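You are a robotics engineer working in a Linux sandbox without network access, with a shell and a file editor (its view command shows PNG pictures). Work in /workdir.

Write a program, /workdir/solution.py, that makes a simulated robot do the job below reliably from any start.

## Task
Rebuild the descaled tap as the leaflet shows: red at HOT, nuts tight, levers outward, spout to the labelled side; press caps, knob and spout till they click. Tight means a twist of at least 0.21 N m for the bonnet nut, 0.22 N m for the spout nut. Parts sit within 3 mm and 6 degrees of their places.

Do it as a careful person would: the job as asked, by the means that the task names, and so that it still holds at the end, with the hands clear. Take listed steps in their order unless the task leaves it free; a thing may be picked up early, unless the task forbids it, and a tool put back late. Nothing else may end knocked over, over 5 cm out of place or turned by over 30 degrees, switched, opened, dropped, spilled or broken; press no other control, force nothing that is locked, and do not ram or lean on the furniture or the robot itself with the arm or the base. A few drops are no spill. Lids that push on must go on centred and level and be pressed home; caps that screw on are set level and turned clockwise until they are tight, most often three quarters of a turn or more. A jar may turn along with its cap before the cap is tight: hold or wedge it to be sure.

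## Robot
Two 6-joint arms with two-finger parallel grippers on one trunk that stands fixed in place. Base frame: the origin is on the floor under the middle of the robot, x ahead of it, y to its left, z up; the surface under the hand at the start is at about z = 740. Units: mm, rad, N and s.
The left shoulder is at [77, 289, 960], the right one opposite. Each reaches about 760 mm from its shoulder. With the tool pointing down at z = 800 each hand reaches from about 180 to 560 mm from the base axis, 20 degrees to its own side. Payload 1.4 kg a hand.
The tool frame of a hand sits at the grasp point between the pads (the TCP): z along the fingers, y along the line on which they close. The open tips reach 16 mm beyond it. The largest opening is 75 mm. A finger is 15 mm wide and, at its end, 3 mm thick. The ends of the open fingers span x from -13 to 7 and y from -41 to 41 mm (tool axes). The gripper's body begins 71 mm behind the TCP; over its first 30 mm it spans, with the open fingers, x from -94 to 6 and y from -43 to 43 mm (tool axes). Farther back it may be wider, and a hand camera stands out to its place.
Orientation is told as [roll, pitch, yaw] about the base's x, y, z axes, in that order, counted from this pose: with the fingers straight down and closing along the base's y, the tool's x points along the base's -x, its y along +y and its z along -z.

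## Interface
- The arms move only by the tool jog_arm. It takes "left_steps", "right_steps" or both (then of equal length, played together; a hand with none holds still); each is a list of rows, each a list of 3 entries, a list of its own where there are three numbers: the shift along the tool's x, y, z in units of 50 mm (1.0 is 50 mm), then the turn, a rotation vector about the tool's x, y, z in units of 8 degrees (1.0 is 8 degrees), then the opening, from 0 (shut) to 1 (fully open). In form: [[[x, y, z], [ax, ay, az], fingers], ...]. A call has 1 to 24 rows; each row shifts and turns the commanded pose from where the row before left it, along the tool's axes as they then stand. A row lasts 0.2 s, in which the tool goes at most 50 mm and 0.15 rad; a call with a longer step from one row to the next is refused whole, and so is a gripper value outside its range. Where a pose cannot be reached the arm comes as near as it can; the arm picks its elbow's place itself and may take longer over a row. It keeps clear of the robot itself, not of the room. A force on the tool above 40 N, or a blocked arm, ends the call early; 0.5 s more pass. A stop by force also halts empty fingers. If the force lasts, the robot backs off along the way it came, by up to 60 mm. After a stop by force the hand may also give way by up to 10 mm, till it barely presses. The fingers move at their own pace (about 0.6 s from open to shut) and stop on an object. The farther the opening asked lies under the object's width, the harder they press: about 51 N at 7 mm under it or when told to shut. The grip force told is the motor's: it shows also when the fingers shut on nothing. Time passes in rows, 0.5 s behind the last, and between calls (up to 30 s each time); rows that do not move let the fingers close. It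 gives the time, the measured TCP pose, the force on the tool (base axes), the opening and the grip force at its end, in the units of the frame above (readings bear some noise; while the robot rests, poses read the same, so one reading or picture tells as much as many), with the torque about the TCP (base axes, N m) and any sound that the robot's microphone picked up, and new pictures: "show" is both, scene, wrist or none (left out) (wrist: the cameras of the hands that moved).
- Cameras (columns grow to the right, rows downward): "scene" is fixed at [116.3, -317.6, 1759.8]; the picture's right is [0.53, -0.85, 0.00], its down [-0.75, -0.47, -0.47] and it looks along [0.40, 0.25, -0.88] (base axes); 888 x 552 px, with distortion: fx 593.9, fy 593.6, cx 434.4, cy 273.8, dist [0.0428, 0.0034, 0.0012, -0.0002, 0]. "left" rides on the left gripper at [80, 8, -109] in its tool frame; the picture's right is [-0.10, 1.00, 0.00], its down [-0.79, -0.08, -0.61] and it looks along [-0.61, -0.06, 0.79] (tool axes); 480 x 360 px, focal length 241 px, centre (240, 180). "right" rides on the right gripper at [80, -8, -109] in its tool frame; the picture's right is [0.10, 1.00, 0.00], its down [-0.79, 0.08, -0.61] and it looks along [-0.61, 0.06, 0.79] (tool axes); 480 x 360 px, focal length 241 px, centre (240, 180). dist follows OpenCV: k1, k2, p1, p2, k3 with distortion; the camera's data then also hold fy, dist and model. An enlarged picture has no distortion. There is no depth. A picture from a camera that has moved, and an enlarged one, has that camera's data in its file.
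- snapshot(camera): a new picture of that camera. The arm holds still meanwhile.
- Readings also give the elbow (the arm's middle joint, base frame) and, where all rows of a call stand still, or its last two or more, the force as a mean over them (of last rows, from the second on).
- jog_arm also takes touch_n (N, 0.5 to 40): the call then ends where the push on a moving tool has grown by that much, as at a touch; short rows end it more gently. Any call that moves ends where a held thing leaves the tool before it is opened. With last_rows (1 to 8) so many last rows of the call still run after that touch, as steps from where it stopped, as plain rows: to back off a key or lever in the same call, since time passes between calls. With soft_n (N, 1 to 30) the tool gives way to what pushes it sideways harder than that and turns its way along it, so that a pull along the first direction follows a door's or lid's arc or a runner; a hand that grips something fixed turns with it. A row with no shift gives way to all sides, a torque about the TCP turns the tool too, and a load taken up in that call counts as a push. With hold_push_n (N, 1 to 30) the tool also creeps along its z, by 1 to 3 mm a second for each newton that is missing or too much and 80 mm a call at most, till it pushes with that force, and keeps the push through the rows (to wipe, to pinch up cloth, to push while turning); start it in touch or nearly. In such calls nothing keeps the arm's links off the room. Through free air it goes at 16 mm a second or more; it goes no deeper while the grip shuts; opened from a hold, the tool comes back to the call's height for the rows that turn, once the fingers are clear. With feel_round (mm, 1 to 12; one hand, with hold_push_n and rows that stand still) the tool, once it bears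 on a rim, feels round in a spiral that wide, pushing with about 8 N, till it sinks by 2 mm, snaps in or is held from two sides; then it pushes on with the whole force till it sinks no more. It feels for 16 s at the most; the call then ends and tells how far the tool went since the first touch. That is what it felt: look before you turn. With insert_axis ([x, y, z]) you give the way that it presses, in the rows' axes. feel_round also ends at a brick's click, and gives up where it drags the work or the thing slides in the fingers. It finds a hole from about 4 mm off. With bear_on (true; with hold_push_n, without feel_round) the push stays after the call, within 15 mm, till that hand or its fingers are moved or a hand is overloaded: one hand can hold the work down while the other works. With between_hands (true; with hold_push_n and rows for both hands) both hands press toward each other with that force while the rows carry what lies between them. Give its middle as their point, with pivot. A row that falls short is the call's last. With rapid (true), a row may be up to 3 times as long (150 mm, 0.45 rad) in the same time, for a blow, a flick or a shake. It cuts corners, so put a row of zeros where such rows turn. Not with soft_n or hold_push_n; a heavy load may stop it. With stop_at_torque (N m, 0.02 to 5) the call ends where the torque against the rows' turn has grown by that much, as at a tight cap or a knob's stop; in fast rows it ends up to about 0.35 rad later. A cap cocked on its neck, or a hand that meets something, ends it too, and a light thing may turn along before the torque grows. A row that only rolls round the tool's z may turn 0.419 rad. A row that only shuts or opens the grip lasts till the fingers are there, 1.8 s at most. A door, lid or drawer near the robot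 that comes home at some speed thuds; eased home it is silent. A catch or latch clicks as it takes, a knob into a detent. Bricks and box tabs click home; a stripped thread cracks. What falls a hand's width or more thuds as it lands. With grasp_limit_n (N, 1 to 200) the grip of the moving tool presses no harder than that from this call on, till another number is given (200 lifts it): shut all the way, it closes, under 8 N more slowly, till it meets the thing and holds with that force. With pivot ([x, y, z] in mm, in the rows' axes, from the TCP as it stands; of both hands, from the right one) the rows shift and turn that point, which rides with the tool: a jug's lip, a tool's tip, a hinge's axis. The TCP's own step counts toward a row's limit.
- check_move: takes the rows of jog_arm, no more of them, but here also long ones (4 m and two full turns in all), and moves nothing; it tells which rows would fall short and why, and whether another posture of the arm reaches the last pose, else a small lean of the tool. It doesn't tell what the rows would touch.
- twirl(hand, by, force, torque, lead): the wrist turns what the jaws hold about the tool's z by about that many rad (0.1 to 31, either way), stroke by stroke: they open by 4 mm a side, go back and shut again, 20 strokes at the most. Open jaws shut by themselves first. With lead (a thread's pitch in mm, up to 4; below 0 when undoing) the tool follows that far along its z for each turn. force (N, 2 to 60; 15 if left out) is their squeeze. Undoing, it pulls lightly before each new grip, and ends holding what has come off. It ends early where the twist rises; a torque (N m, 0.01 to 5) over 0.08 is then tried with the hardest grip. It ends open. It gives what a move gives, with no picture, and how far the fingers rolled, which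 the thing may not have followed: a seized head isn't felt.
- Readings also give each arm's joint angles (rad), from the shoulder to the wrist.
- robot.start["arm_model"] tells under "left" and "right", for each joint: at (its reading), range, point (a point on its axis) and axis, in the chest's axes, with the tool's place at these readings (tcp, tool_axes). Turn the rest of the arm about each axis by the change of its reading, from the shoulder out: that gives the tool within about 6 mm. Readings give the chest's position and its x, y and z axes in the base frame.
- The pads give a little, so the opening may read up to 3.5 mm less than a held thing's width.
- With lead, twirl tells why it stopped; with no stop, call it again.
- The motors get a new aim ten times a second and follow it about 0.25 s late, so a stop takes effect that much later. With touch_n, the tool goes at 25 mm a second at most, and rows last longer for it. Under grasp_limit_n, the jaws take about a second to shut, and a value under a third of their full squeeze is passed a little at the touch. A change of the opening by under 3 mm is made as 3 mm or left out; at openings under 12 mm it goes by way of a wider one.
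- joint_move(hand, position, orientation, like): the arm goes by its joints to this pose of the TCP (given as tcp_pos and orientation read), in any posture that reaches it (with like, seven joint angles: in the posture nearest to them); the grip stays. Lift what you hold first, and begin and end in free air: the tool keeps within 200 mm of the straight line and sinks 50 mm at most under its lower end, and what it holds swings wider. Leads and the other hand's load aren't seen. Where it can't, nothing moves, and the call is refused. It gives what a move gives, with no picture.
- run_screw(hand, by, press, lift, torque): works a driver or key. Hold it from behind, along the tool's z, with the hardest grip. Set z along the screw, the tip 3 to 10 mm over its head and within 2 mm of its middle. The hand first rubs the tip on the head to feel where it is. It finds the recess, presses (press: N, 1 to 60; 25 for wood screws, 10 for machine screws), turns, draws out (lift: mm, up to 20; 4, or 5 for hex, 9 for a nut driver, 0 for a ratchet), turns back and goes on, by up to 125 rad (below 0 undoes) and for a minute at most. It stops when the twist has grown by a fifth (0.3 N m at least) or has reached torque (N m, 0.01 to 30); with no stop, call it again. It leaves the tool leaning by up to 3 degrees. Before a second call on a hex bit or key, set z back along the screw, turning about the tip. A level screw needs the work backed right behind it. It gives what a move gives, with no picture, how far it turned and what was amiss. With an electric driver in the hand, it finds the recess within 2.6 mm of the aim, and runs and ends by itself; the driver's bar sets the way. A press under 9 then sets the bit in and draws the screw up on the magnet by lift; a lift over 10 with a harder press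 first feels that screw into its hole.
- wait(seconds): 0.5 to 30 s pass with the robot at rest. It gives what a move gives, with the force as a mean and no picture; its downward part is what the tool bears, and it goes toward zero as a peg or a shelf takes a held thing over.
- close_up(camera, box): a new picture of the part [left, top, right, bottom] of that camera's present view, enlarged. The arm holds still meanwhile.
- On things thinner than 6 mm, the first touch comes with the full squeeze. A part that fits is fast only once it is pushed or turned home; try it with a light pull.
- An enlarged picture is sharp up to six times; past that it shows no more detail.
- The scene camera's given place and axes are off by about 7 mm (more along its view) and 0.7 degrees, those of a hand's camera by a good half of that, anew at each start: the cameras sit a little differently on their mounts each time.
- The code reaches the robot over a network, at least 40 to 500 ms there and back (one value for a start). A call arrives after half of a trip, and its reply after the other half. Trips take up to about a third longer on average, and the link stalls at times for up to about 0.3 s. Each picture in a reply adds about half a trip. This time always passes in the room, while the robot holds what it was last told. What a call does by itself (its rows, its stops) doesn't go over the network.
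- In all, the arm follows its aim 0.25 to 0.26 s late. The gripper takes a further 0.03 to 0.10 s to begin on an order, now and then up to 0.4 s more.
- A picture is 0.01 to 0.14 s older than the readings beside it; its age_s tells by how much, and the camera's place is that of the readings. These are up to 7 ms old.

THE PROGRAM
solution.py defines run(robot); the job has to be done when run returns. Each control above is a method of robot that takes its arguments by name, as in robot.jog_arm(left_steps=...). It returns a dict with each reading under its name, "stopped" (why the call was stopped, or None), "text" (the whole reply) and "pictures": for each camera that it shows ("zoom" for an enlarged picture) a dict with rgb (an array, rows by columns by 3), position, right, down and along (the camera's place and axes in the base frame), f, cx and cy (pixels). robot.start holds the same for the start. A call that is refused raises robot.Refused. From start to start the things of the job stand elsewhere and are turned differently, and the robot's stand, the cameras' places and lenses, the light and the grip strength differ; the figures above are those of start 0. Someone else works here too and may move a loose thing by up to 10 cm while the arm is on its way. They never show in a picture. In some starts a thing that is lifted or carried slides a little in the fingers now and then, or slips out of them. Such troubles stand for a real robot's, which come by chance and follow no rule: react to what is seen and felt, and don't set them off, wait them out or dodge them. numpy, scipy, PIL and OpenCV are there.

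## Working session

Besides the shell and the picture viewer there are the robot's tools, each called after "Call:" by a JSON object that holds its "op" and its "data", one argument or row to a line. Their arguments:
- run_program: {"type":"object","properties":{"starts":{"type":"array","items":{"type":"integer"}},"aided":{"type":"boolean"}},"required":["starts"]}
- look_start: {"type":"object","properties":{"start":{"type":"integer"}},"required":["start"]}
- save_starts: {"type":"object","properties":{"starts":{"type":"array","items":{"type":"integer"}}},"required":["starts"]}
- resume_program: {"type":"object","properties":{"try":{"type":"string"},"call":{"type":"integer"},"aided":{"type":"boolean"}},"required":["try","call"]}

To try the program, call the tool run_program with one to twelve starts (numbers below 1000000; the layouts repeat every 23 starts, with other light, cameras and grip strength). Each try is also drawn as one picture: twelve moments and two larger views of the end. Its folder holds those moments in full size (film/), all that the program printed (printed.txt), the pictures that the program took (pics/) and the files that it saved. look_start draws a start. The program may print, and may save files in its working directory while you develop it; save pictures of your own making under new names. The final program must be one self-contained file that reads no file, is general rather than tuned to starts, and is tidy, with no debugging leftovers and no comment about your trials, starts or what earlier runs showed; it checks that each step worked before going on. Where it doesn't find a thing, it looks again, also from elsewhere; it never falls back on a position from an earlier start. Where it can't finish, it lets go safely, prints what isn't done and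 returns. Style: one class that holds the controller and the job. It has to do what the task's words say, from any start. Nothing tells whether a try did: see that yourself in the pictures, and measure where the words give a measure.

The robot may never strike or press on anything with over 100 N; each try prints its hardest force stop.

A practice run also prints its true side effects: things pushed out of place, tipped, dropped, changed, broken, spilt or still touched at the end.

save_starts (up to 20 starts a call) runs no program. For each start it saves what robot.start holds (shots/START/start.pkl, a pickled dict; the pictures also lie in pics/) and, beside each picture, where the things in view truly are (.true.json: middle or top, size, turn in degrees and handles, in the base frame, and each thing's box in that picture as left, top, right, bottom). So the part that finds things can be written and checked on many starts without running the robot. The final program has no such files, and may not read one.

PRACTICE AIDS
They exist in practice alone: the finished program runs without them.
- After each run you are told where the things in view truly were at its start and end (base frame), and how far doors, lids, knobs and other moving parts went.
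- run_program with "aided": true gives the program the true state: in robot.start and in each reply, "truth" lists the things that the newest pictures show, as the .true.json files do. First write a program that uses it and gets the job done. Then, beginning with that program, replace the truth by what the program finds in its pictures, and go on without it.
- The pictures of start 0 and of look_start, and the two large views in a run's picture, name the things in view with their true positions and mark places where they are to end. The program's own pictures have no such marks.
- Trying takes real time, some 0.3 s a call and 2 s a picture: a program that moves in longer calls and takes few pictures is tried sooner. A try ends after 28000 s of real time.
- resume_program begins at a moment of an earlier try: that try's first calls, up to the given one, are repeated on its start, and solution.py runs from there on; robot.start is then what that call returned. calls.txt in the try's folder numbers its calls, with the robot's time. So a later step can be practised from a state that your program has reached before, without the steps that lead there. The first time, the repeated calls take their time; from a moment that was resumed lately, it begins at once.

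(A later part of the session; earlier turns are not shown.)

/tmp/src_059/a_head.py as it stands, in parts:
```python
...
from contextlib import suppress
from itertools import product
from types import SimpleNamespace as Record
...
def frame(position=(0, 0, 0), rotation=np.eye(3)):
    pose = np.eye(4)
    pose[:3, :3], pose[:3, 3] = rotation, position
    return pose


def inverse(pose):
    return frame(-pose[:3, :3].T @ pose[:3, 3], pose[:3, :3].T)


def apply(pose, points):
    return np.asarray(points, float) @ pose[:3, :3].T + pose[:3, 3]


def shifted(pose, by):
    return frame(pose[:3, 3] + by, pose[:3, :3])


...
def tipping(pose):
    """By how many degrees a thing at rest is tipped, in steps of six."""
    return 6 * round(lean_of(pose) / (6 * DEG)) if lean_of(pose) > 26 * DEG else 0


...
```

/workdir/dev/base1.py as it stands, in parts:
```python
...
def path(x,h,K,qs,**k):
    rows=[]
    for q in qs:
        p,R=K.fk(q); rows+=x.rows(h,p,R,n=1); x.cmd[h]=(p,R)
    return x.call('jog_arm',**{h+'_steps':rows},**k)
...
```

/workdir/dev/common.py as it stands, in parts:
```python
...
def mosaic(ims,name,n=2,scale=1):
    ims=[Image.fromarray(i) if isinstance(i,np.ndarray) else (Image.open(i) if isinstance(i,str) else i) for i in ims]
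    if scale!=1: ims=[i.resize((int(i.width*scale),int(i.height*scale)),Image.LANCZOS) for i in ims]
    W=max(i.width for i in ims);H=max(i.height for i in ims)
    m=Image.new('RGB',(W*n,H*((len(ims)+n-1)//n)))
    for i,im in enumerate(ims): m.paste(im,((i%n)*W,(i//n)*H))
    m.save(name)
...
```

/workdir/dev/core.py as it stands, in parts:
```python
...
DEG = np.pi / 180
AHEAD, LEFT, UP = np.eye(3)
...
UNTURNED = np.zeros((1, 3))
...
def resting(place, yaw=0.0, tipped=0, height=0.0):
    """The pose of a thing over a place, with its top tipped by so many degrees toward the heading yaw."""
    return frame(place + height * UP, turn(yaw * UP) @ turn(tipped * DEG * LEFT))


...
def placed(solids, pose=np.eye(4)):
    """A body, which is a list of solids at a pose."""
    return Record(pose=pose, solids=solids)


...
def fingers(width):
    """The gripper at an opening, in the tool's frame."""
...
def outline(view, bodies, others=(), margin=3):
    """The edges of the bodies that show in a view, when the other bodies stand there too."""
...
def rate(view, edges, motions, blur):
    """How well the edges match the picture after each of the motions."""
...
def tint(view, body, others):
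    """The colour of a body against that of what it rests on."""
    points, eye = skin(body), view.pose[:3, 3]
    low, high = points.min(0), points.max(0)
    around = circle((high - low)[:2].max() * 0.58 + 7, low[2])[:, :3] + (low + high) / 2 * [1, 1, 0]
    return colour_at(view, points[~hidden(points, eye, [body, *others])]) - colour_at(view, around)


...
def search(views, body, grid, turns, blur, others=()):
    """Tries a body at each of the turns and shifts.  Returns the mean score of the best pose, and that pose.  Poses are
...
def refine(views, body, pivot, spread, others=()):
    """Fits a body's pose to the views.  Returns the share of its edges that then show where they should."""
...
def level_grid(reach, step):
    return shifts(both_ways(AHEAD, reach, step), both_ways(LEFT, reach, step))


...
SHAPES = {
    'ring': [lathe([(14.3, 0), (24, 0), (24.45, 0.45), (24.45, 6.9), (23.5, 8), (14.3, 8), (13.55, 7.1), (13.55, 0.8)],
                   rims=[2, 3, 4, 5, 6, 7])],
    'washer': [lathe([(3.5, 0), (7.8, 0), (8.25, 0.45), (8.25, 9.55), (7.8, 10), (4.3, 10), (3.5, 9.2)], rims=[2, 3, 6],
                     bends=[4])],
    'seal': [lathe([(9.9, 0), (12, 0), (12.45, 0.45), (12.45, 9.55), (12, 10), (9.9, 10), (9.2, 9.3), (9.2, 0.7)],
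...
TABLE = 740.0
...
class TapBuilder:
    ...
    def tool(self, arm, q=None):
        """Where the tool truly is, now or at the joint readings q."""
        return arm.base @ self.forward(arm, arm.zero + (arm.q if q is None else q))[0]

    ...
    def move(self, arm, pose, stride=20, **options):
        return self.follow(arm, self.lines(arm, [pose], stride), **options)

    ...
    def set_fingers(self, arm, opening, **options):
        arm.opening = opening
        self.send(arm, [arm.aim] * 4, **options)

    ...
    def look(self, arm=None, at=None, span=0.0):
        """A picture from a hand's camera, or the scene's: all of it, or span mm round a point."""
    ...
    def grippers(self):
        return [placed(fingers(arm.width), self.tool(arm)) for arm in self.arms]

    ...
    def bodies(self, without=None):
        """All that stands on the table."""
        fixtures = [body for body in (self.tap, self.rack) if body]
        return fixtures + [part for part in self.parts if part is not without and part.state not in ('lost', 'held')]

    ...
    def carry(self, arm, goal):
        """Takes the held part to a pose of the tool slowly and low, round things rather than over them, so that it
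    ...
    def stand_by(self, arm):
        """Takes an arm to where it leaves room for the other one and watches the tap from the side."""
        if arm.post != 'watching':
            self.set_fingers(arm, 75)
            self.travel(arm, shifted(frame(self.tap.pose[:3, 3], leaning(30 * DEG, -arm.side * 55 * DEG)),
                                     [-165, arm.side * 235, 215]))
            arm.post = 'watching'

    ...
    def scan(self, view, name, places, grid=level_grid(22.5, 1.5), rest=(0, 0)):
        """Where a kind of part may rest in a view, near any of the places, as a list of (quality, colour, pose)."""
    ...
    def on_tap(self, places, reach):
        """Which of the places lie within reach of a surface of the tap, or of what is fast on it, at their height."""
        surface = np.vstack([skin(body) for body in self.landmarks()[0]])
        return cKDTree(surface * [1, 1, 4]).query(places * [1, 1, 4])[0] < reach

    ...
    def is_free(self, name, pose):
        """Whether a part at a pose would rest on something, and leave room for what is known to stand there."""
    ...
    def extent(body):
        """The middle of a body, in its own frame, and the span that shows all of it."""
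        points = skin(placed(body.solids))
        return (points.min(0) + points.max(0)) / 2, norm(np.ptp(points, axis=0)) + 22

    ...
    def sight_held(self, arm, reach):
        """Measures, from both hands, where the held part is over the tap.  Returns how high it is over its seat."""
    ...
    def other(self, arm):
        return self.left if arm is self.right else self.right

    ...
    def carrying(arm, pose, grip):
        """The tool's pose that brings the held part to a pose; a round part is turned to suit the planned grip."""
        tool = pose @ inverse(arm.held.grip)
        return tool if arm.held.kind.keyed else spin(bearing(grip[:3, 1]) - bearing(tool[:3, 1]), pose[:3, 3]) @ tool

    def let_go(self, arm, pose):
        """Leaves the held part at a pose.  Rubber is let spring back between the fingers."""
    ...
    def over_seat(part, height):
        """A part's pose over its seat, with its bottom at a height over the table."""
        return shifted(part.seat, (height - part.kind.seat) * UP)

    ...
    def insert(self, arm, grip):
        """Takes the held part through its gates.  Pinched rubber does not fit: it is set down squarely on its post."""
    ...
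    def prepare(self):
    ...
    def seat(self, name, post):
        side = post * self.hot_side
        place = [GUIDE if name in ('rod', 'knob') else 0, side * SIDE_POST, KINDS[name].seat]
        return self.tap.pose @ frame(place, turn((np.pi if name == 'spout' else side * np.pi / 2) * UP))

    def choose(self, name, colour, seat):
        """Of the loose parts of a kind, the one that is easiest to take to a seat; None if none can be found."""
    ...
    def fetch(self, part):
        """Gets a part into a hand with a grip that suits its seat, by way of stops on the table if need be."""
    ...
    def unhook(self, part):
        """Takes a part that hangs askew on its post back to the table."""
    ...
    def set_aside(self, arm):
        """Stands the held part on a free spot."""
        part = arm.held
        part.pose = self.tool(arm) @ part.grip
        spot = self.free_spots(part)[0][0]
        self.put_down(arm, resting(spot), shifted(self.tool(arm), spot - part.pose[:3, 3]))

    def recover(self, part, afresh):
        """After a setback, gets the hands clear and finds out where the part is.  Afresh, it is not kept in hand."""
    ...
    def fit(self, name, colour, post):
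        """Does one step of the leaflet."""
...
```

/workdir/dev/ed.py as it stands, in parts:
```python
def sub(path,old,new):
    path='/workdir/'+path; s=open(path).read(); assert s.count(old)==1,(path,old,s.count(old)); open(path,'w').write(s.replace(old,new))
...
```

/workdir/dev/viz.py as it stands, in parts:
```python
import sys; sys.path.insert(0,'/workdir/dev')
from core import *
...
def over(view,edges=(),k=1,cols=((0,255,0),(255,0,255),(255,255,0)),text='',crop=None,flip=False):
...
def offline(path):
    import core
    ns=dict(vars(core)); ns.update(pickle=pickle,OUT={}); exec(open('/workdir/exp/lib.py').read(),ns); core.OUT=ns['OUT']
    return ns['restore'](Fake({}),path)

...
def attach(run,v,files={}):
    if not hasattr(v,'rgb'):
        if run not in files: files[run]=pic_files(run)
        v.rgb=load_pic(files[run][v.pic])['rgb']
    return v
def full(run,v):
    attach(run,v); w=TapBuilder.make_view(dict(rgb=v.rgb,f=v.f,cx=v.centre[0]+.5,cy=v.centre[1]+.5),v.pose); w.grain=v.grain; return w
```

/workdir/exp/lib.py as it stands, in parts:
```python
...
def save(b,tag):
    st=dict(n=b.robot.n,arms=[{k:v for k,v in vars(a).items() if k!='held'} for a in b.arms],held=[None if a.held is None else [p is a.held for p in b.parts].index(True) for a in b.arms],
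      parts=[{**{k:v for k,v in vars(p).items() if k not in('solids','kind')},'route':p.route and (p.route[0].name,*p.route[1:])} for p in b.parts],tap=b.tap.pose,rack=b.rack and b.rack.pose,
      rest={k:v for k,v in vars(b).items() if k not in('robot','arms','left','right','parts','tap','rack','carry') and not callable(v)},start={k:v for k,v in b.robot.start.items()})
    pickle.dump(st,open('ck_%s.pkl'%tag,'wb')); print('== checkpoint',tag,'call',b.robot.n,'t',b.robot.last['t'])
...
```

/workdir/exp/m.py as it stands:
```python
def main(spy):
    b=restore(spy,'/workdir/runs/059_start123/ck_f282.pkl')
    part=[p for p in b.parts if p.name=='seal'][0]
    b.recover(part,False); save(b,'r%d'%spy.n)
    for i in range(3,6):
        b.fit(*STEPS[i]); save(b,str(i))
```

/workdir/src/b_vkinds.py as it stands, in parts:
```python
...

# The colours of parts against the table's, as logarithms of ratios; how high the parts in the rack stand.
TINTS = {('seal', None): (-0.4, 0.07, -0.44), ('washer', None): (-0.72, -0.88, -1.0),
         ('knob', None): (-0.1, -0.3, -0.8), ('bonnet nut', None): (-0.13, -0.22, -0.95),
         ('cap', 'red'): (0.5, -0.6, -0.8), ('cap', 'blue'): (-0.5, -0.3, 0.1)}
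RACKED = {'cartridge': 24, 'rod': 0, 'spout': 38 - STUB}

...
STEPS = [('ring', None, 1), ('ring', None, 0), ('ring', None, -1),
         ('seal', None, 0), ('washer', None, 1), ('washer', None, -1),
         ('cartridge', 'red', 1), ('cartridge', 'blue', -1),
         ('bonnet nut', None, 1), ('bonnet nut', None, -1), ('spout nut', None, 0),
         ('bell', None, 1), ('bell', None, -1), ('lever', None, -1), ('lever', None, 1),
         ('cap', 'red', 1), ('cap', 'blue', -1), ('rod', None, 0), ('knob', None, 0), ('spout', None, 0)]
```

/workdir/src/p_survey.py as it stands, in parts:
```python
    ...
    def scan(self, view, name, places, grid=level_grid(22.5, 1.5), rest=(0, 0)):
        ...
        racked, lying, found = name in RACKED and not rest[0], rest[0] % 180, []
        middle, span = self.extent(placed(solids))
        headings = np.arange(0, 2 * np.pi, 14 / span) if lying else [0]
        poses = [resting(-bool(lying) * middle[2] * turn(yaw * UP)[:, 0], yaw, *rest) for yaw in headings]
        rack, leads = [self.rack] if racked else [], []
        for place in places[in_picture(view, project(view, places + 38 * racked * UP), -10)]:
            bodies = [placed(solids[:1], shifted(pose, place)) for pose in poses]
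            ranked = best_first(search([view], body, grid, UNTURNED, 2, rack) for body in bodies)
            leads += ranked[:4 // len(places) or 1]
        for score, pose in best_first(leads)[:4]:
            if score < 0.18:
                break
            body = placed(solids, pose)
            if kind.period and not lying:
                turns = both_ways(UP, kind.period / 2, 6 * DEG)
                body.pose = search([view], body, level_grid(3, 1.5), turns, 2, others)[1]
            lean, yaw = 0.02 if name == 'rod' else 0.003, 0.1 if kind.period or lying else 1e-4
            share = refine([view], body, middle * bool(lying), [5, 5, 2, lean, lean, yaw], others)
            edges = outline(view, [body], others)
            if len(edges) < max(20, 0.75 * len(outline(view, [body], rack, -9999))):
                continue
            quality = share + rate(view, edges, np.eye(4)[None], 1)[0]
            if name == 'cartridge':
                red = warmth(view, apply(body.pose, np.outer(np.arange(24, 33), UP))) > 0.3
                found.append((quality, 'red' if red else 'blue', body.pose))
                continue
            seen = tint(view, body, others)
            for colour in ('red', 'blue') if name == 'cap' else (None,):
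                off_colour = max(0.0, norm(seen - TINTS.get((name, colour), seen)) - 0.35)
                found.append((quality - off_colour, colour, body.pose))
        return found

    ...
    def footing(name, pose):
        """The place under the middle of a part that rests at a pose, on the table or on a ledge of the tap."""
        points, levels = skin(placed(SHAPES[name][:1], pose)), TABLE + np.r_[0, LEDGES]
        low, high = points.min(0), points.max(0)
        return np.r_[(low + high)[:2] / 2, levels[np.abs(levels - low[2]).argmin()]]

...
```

Call:
{"op": "resume_program", "data": {
  "try": "059_start123",
  "call": 282,
  "aided": true
}}

```text
start 123: the program ran to its end; ended at 1326 s after 341 calls; force stops 0; side effects: none; picture: runs/060_start123/film.png
truly, at the start (base frame, mm): trim ring middle [389.0, -277.0, 744.0], turned -92.0 degrees; trim ring middle [382.0, -348.0, 744.0], turned -96.0 degrees; trim ring middle [376.0, -450.0, 744.0], turned -76.0 degrees; seat washer middle [371.0, 58.0, 745.0], turned -115.0 degrees; red cartridge middle [585.0, 220.0, 791.0], turned -90.0 degrees; valve bell middle [407.0, -190.0, 761.0], turned -75.0 degrees; tap lever middle [589.0, -262.0, 746.0], turned -114.0 degrees; seat washer middle [460.0, 237.0, 745.0], turned -61.0 degrees; blue cartridge middle [585.0, 275.0, 791.0], turned -90.0 degrees; valve bell middle [463.0, -330.0, 761.0], turned -109.0 degrees; tap lever middle [646.0, -420.0, 746.0], turned -71.0 degrees; spout seal middle [416.0, 43.0, 745.0], turned -76.0 degrees; lift rod middle [585.0, 165.0, 785.0], turned -90.0 degrees; bonnet nut middle [490.0, 179.0, 747.0], turned -113.0 degrees; red index cap middle [529.0, -398.0, 746.0], turned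 -73.0 degrees; bonnet nut middle [383.0, 250.0, 747.0], turned -112.0 degrees
truly, at the end (base frame, mm): trim ring middle [519.0, -176.0, 794.0], turned -80.0 degrees; trim ring middle [519.0, -101.0, 794.0], turned -77.0 degrees; trim ring middle [519.0, -24.0, 794.0], turned -19.0 degrees; seat washer middle [520.0, -25.0, 801.0], turned -128.0 degrees; red cartridge middle [585.0, 220.0, 791.0], turned -90.0 degrees; valve bell middle [407.0, -190.0, 761.0], turned -75.0 degrees; tap lever middle [589.0, -262.0, 746.0], turned -114.0 degrees; seat washer middle [520.0, -176.0, 801.0], turned -120.0 degrees; blue cartridge middle [585.0, 275.0, 791.0], turned -90.0 degrees; valve bell middle [463.0, -330.0, 761.0], turned -109.0 degrees; tap lever middle [646.0, -420.0, 746.0], turned -71.0 degrees; spout seal middle [520.0, -100.0, 811.0], turned 125.0 degrees; lift rod middle [585.0, 165.0, 785.0], turned -90.0 degrees; bonnet nut middle [490.0, 179.0, 747.0], turned -113.0 degrees; red index cap middle [529.0, -398.0, 746.0], turned -73.0 degrees; bonnet nut middle [383.0, 250.0, 747.0], turned -112.0 degrees

calls 623 sim t 1325.7 real 719 cpu 111
```

```bash
cd /workdir && cut -c1-130 runs/060_start123/trace.txt | tr -s ' ' | grep -v "held cam\|take \|bear\|tip at" | head -90
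```

```text
 placed [0. 0. 0. 0. 0. 0.] [0.41 0.33 0.33 0.32 0.42 0.29 0.33 0.38 0.44 0.49 0.43 0.37 0.46 0.44 0.4 0.57 0.49 0.4 0.31 0.3
 found seal [ 551.3 -106.2 803.6] 90 62 1.38
== checkpoint r374 call 374 t 851.8
## seal right relay tipped 90 ('right', 116, 0) yaw 62 60 call 374
 settled [-0.3 0.32 -0.54 0.29 0.56 -0.23]
 width 15.6 4.3
## seal left relay tipped 90 ('left', 56, 0) yaw 60 -50 call 399
 settled [-0.35 -0.82 0.3 1.02 -0.49 -0.28]
 width 15.6 4.2
## seal right tipped 0 ('right', 14, 0) yaw 34 22 call 425
 settled [-0.43 0.69 0.42 0.18 0.1 0.03]
 width 15.4 4.3
 line_up 80 h 13.1 [-0.01 -5.93 -9.14 -0.63 1.01 -0.07]
 line_up 80 h 2.5 [-1.36 0.17 -0. 0.84 1.07 0.16]
 line_up 80 h 3.0 [-0.49 -0.05 -0. 0.71 1.04 0.27]
 dip lead 27 left -0.1 [-4.7 -1.7 -0.3]
 gate 80 at 0.1 [ 0.35 -0.06 0. -0.94 -0.49 0. ]
== checkpoint h475 call 475 t 1086.7
 placed [ 0.33 0.22 10.62 17.41 5.96 20.68] [0.85 0. ]
 placed [ 0.32 0.27 10.65 17.37 6.17 20.65] [0.87 0. ]
 aim [-0.21 3.04 0. ] -11.153430173326683
 placed [ 0.31 0.25 10.67 17.52 6.08 20.67] [0.86 0. ]
 aim [ 0.24 -0.68 0. ] -10.965907697693183
 dip lead 27 left -2.9 [-4.9 -2.4 0.4]
 placed [ 0.42 0.11 10.42 16.75 5.88 20.67] [0.87 0. ]
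 placed [ 0.46 0. 7.97 3.13 -3.67 22.06] [0.89 0. ]
 placed [ 0.45 -0.03 7.91 2.96 -3.86 22.07] [0.89 0. ]
 placed [ 0.45 0.02 7.92 2.8 -4.09 22.09] [0.89 0. ]
 aim [ 2.7 -2.94 0. ] -7.0938412943515345
 placed [ 0.53 -0.05 7.9 2.93 -3.9 22.08] [0.88 0. ]
 aim [ 0.24 0.41 -0. ] -7.416089129656626
 dip lead 27 left -4.8 [-5.9 -2.2 0.4]
 placed [ 0.55 0.08 -0.19 0.07 -0.41 -0. ] [0.86 0. ]
== checkpoint 3 call 522 t 1140.5
## washer right tipped 0 ('right', 26, 0) yaw 48 30 call 522
 settled [-0.53 -0.85 0.01 -0.3 0.22 0.1 ]
 [532] jog_arm stopped in row 4 (right hand): the held thing left the tool; the commanded pose is now the measured one []
 width 13.2 6.4
 line_up 80 h 13.4 [ 1.8 -2.95 -9.36 -0.18 0.1 0.22]
 line_up 80 h 1.6 [-1.03 1.09 -0. 1.74 0.74 0.39]
 line_up 80 h 1.6 [-0. -0.28 -0. 1.51 0.32 0.31]
 dip lead 27 left 2.8 [-2. -1. 2.]
 dip lead 31 left 3.1 [-0.7 -0.1 0.6]
 dip lead 35 left 1.5 [-0.7 0. 0.4]
 gate 80 at 0.1 [-0.3 -0.05 0. -1.27 -0.88 -0. ]
== checkpoint h563 call 563 t 1214.2
 washer 1.7190001149456267 1.6094379124341003 0.13353139262452274 [-114.2 -69.81 200.62]
== checkpoint 4 call 565 t 1218.0
## washer right tipped 0 ('right', 44, 0) yaw 53 13 call 565
 settled [ 0.38 -0.12 -0.59 -0.36 -0.98 -0.67]
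 [581] jog_arm stopped in row 4 (right hand): the held thing left the tool; the commanded pose is now the measured one []
 width 13.0 8.4
 line_up 80 h 10.0 [ 1.42 -1.64 -5.95 0.45 0.25 -0.42]
 line_up 80 h 2.4 [ 0.12 0.42 0. 2.29 -0.31 -0.3 ]
 line_up 80 h 2.8 [-1.35 -0.02 0. 1.45 0.44 -0.29]
 line_up 80 h 2.3 [-0.49 0.51 0. 1.56 -0.08 -0.22]
 dip lead 27 left -3.7 [-2.8 -0.7 2.1]
 gate 80 at -1.8 [-0.37 -0.53 0. -0.81 2.4 0. ]
== checkpoint h620 call 620 t 1319.3
 washer 1.667706820558076 1.7047480922384255 0.11778303565638337 [-124.51 -32.22 197.99]
== checkpoint 5 call 623 t 1325.7
```

```bash
cd /workdir && cut -c1-150 runs/060_start123/trace.txt | tr -s ' ' | head -14; python3 - <<'E'
import pickle,sys
sys.path.insert(0,'dev')
from viz import *
P=pickle.load(open('runs/060_start123/log.pkl','rb'))
for e in P['log'][:12]:
    t=[x for x in e['reply'].get('truth') or [] if 'seal' in x['name']]
    if t: print(e['n'],t[0]['centre'],t[0]['yaw'],t[0]['tilt'])
print([(x[0],x[1],x[2]) for x in P['out']['insp']])
print([(x[0],x[1]) for x in P['out']['tiles']])
E
```

```text
 placed [0. 0. 0. 0. 0. 0.] [0.41 0.33 0.33 0.32 0.42 0.29 0.33 0.38 0.44 0.49 0.43 0.37 0.46 0.44 0.4 0.57 0.49 0.4 0.31 0.36 0.4 0. ]
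 found seal [ 551.3 -106.2 803.6] 90 62 1.38
== checkpoint r374 call 374 t 851.8
## seal right relay tipped 90 ('right', 116, 0) yaw 62 60 call 374
 take 1 [ 547.69 -107.88 803.16] [-0.38 -4.63 43.64 -0.28 0.22 -0.78]
 take 0.35 [ 546.75 -107.74 802.23] [ 0.61 -1.28 16.1 -0.21 0.21 0.23]
 take 0.07 [ 547. -108.15 802.27] [ 0.61 -0.73 3.23 -0.06 -0. -0.16]
 settled [-0.3 0.32 -0.54 0.29 0.56 -0.23]
 width 15.6 4.3
## seal left relay tipped 90 ('left', 56, 0) yaw 60 -50 call 399
 take 1 [377.64 116.37 754.82] [-0.71 2.49 36.92 0.17 -0.12 0.01]
 take 0.35 [377.2 116.31 754.48] [ 1.16 -0.67 14.74 -0.11 -0.16 -0.05]
 take 0.07 [378.06 117.7 754.3 ] [-1.67 -0.53 2.53 -0.14 -0.02 -0.12]
 settled [-0.35 -0.82 0.3 1.02 -0.49 -0.28]
283 [556.0, -88.0, 802.0] -28.0 90
284 [556.0, -88.0, 802.0] -28.0 90
285 [556.0, -88.0, 802.0] -28.0 90
286 [556.0, -88.0, 802.0] -28.0 90
287 [556.0, -88.0, 802.0] -28.0 90
288 [556.0, -88.0, 802.0] -28.0 90
289 [556.0, -88.0, 802.0] -28.0 90
290 [556.0, -88.0, 802.0] -28.0 90
291 [556.0, -88.0, 802.0] -28.0 90
292 [556.0, -88.0, 802.0] -28.0 90
293 [556.0, -88.0, 802.0] -28.0 90
294 [556.0, -88.0, 802.0] -28.0 90
[(292, 'seal', array([ 493.23, -186.14,  798.  ])), (295, 'seal', array([494.33, -50.58, 798.  ])), (298, 'seal', array([ 497.21, -185.64,  798.  ])), (299, 'seal', array([ 484.81, -254.01,  740.  ])), (300, 'seal', array([ 537.36, -254.11,  740.  ])), (306, 'seal', array([ 551.99, -106.18,  789.5 ])), (312, 'seal', array([637.56,  63.53, 740.  ])), (313, 'seal', array([555.74,  49.32, 740.  ])), (322, 'seal', array([ 727.74, -324.86,  740.  ])), (323, 'seal', array([ 571.29, -253.96,  740.  ])), (329, 'seal', array([506.3,  29.8, 740. ])), (333, 'seal', array([641.97,  75.85, 740.  ])), (340, 'seal', array([ 472.19, -254.35,  740.  ])), (344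, 'seal', array([ 722.29, -316.22,  740.  ])), (361, 'seal', array([ 283.85, -559.75,  740.  ])), (369, 'seal', array([594.8 , 287.85, 740.  ]))]
[(291, array([ 515.55, -118.2 ,  740.  ])), (294, array([525., -95., 740.])), (297, array([ 525., -230.,  740.])), (302, array([395., -95., 740.])), (305, array([655., -95., 740.])), (311, array([525.,  40., 740.])), (318, array([ 395., -230.,  740.])), (321, array([ 655., -230.,  740.])), (328, array([395.,  40., 740.])), (332, array([655.,  40., 740.])), (337, array([ 525., -365.,  740.])), (339, array([ 395., -365.,  740.])), (343, array([ 655., -365.,  740.])), (349, array([525., 175., 740.])), (351, array([395., 175., 740.])), (354, array([655., 175., 740.])), (358, array([ 525., -500.,  740.])), (360, array([ 395., -500.,  740.])), (364, array([ 655., -500.,  740.])), (368, array([525., 310., 740.])), (371, array([395., 310., 740.])), (374, array([655., 310., 740.]))]
```

```bash
cd /workdir && cat > dev/ot.py <<'E'
from viz import *
run='/workdir/runs/060_start123'; P=pickle.load(open(run+'/log.pkl','rb')); b=offline('/workdir/runs/059_start123/ck_f282.pkl')
ims=[]
for n,tile,v,names,tr,tools in P['out']['tiles'][:2]+P['out']['tiles'][4:5]:
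    ims.append(over(attach(run,v),[],k=1,flip=True,text='tile %d'%n))
for n,name,place,v,tr,tools in [P['out']['insp'][i] for i in (0,1,5)]:
    ims.append(over(attach(run,v),[],k=1,flip=True,text='insp %d'%n))
mosaic(ims,'m1.png',3)
E
python3 dev/ot.py
```

```text
(no output)
```

View /workdir/m1.png

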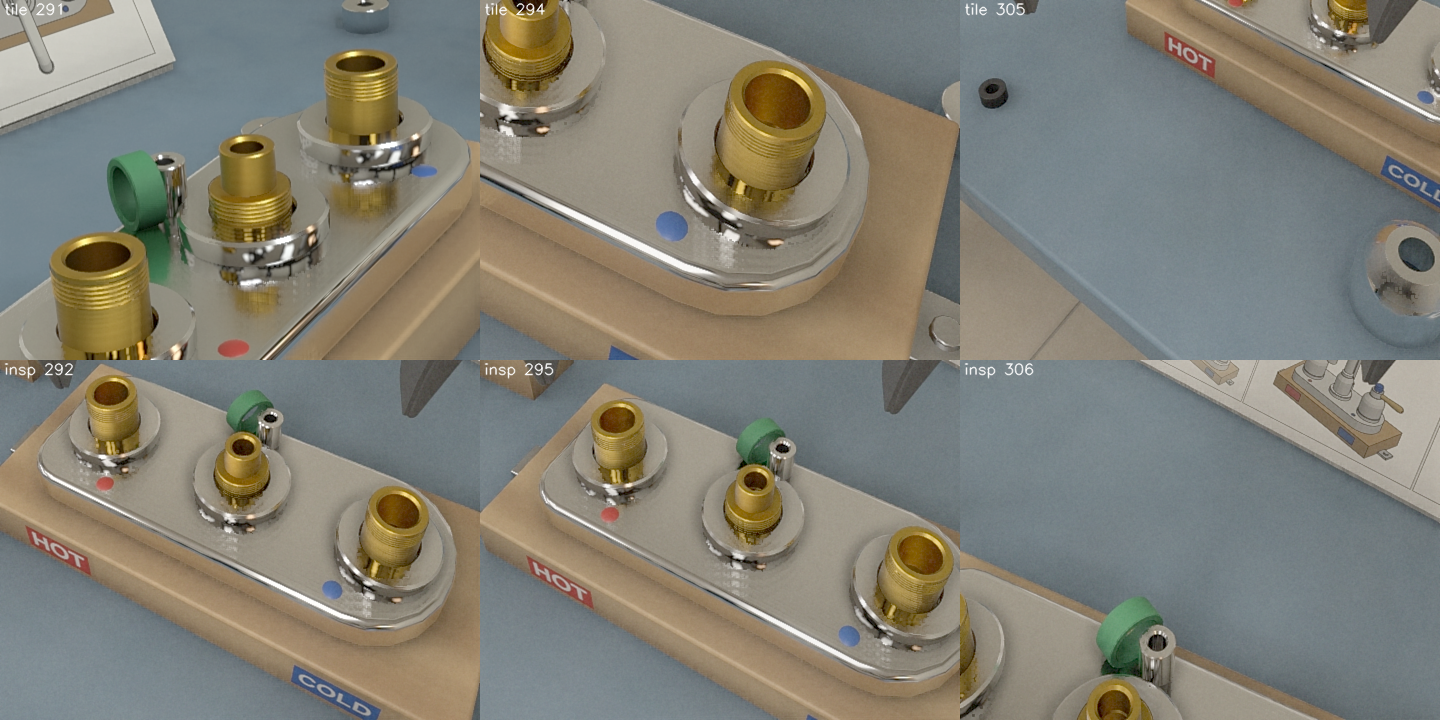

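```bash
cd /workdir && cat > dev/ot.py <<'E'
from viz import *
import core
run='/workdir/runs/060_start123'; P=pickle.load(open(run+'/log.pkl','rb')); b=offline('/workdir/runs/059_start123/ck_f282.pkl')
for p in b.parts:
    if p.name=='seal': p.state='lost'
true=resting(np.array([547,-108.15,789.5]),62*DEG,90,12.45)
def prep(v,tools):
    v.pic+=1; w=full(run,v); b.grippers=lambda: [placed(fingers(75),t) for t in tools]; return w
for n,tile,v,names,tr,tools in P['out']['tiles'][:2]+P['out']['tiles'][4:5]:
    w=prep(v,tools); body=placed(SHAPES['seal'],true); others=b.grippers()+b.bodies()[:2]
    sc,body.pose=search([w],body,level_grid(6,1),UNTURNED,2,[]); sh=refine([w],body,5*UP,[5,5,2,.003,.003,.1],others); e=outline(w,[body],others)
    print(n,'score %.2f share %.2f rate %.2f vis %.2f'%(sc,sh,rate(w,e,np.eye(4)[None],1)[0],len(e)/len(outline(w,[body],[],-9999))),'tint',tint(w,body,others),body.pose[:3,3],b.is_free('seal',body.pose))
    places=level_grid(90,45)[:,:3,3]+tile+49.5*UP; t=time.time()
    for q,c,pose in b.scan(w,'seal',places[b.on_tap(places,30)],rest=(90,12.45)): print('   %.2f'%q,pose[:3,3],b.is_free('seal',pose))
    print(time.time()-t)
E
python3 dev/ot.py
```

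```text
291 score 0.56 share 0.96 rate 0.62 vis 0.84 tint [-0.74 -0.4  -0.39] [ 548.06 -108.85  802.02] True
   1.14 [ 504.8  -171.37  802.32] False
   1.06 [522.32 -63.6  802.37] False
0.9857585430145264
294 score 0.52 share 0.88 rate 0.53 vis 0.91 tint [-0.73 -0.42 -0.49] [ 547.65 -108.27  802.4 ] True
0.9365224838256836
305 score 0.59 share 0.80 rate 0.57 vis 0.93 tint [-0.66 -0.12 -0.44] [ 549.53 -110.47  803.15] True
   1.18 [ 542.15 -114.85  801.81] False
   1.37 [ 549.56 -110.48  803.12] True
   0.09 [546.21 -59.93 801.65] True
0.30412936210632324
```

```bash
cd /workdir && cat > /tmp/e3.py <<'E'
import sys; sys.path.insert(0,'/workdir/dev')
from ed import *
sub('src/a_head.py','from itertools import product','from itertools import islice, product')
sub('src/p_survey.py','''            leads += ranked[:4 // len(places) or 1]
''','''            leads += islice((lead for lead in ranked if self.is_free(name, lead[1])), 4 // len(places) or 1)
''')
sub('src/p_survey.py','''            seen = tint(view, body, others)
''','''            seen = tint(view, body, others) + PLATE_TINT * (self.footing(name, body.pose)[2] > TABLE)
''')
sub('src/b_vkinds.py','''RACKED = {''','''PLATE_TINT = np.array([0.33, 0.33, 0.0])
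RACKED = {''')
sub('src/b_vkinds.py','''# The colours of parts against the table's, as logarithms of ratios; how high the parts in the rack stand.
''','''# The colours of parts, and of the tap's plate, against the table's, as logarithms of ratios.
''')
sub('src/b_vkinds.py','''RACKED = {''','''
# How high the parts in the rack stand.
RACKED = {''')
E
python3 /tmp/e3.py; dev/mk.sh exp/lib.py exp/m.py; python3 dev/ot.py
cat > exp/ontap.py <<'E'
def truth_near(b,point,tag,name):
    b.look(None,point,260); tr=b.robot.log[-1]['reply'].get('truth') or []
    odd=[(t['centre'],t['yaw'],t['tilt']) for t in tr if name in t['name']]
    print('TRUTH',tag,odd)
def main(spy):
    b=TapBuilder(spy); b.prepare()
    for i in range(3): b.fit(*STEPS[i])
    save(b,'2')
    rng=np.random.default_rng(int(abs(b.tap.pose[0,3])*1000)%100000)
    for i in [3,4,3,15,3,18,3,8,3,16,3]:
        if spy.last['t']>3600: break
        name,colour,post=STEPS[i]; part=None; b.clicked=False
        if not any(p.name==name and p.state=='loose' for p in b.parts): continue
        print('=== drop test',name,'call',spy.n,'t',spy.last['t'])
        try:
            part=b.choose(name,colour,b.seat(name,post)); b.fetch(part); arm,grip,_=part.route
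            a=rng.uniform(0,2*np.pi); off=rng.uniform(7,16)*np.array([np.cos(a),np.sin(a),0])
            b.carry(arm,b.carrying(arm,shifted(b.over_seat(part,92),off),grip)); b.stand_by(b.other(arm)); b.sight_held(arm,8)
            b.move(arm,b.carrying(arm,shifted(b.over_seat(part,85),off),grip))
            b.let_go(arm,b.tool(arm)@part.grip); part.state='lost'; b.stand_by(arm)
            truth_near(b,b.tap.pose[:3,3],name,name); save(b,'f%d'%spy.n)
        except Setback as s:
            print(name,'before drop:',s)
            if not part: continue
        for attempt in range(1,4):
            try:
                n=spy.n; b.recover(part,False)
                if part.state=='lost': print(name,'NOT FOUND'); break
                print('at',(apply(inverse(b.tap.pose)@part.pose,b.extent(part)[0])+[520,-100,740]).round(),tipping(part.pose),'post'*part.on_post,spy.n-n)
                if part.on_post and tipping(part.pose): b.unhook(part)
                else: b.fetch(part); b.set_aside(part.route[0])
                print('OK'); break
            except Setback as s:
                print(f'{name}: {s}'); save(b,'f%d'%spy.n)
        else: part.state='lost'
        if part.state in('lost','held'):
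            for a in b.arms:
                if a.held: b.set_fingers(a,60); a.held=None
            part.state='gone'; part.pose=frame([2000,0,0])
E
dev/mk.sh exp/lib.py exp/ontap.py
```

```text
291 score 0.56 share 0.96 rate 0.62 vis 0.84 tint [-0.74 -0.4  -0.39] [ 548.06 -108.85  802.02] True
   1.58 [ 547.95 -108.9   802.18] True
   0.03 [ 481.8  -183.3   802.82] True
   0.28 [480.95 -38.83 803.03] True
   0.36 [481.16 -59.16 802.15] True
1.3485510349273682
294 score 0.52 share 0.88 rate 0.53 vis 0.91 tint [-0.73 -0.42 -0.49] [ 547.65 -108.27  802.4 ] True
   0.35 [479.6  -51.66 802.87] True
   1.42 [ 547.63 -108.28  802.44] True
   0.13 [ 482.29 -137.98  801.65] True
   0.16 [ 487.8  -201.88  802.06] True
1.407663106918335
305 score 0.59 share 0.80 rate 0.57 vis 0.93 tint [-0.66 -0.12 -0.44] [ 549.53 -110.47  803.15] True
   1.37 [ 549.56 -110.48  803.12] True
   -0.23 [546.21 -59.93 801.65] True
0.33484530448913574
```

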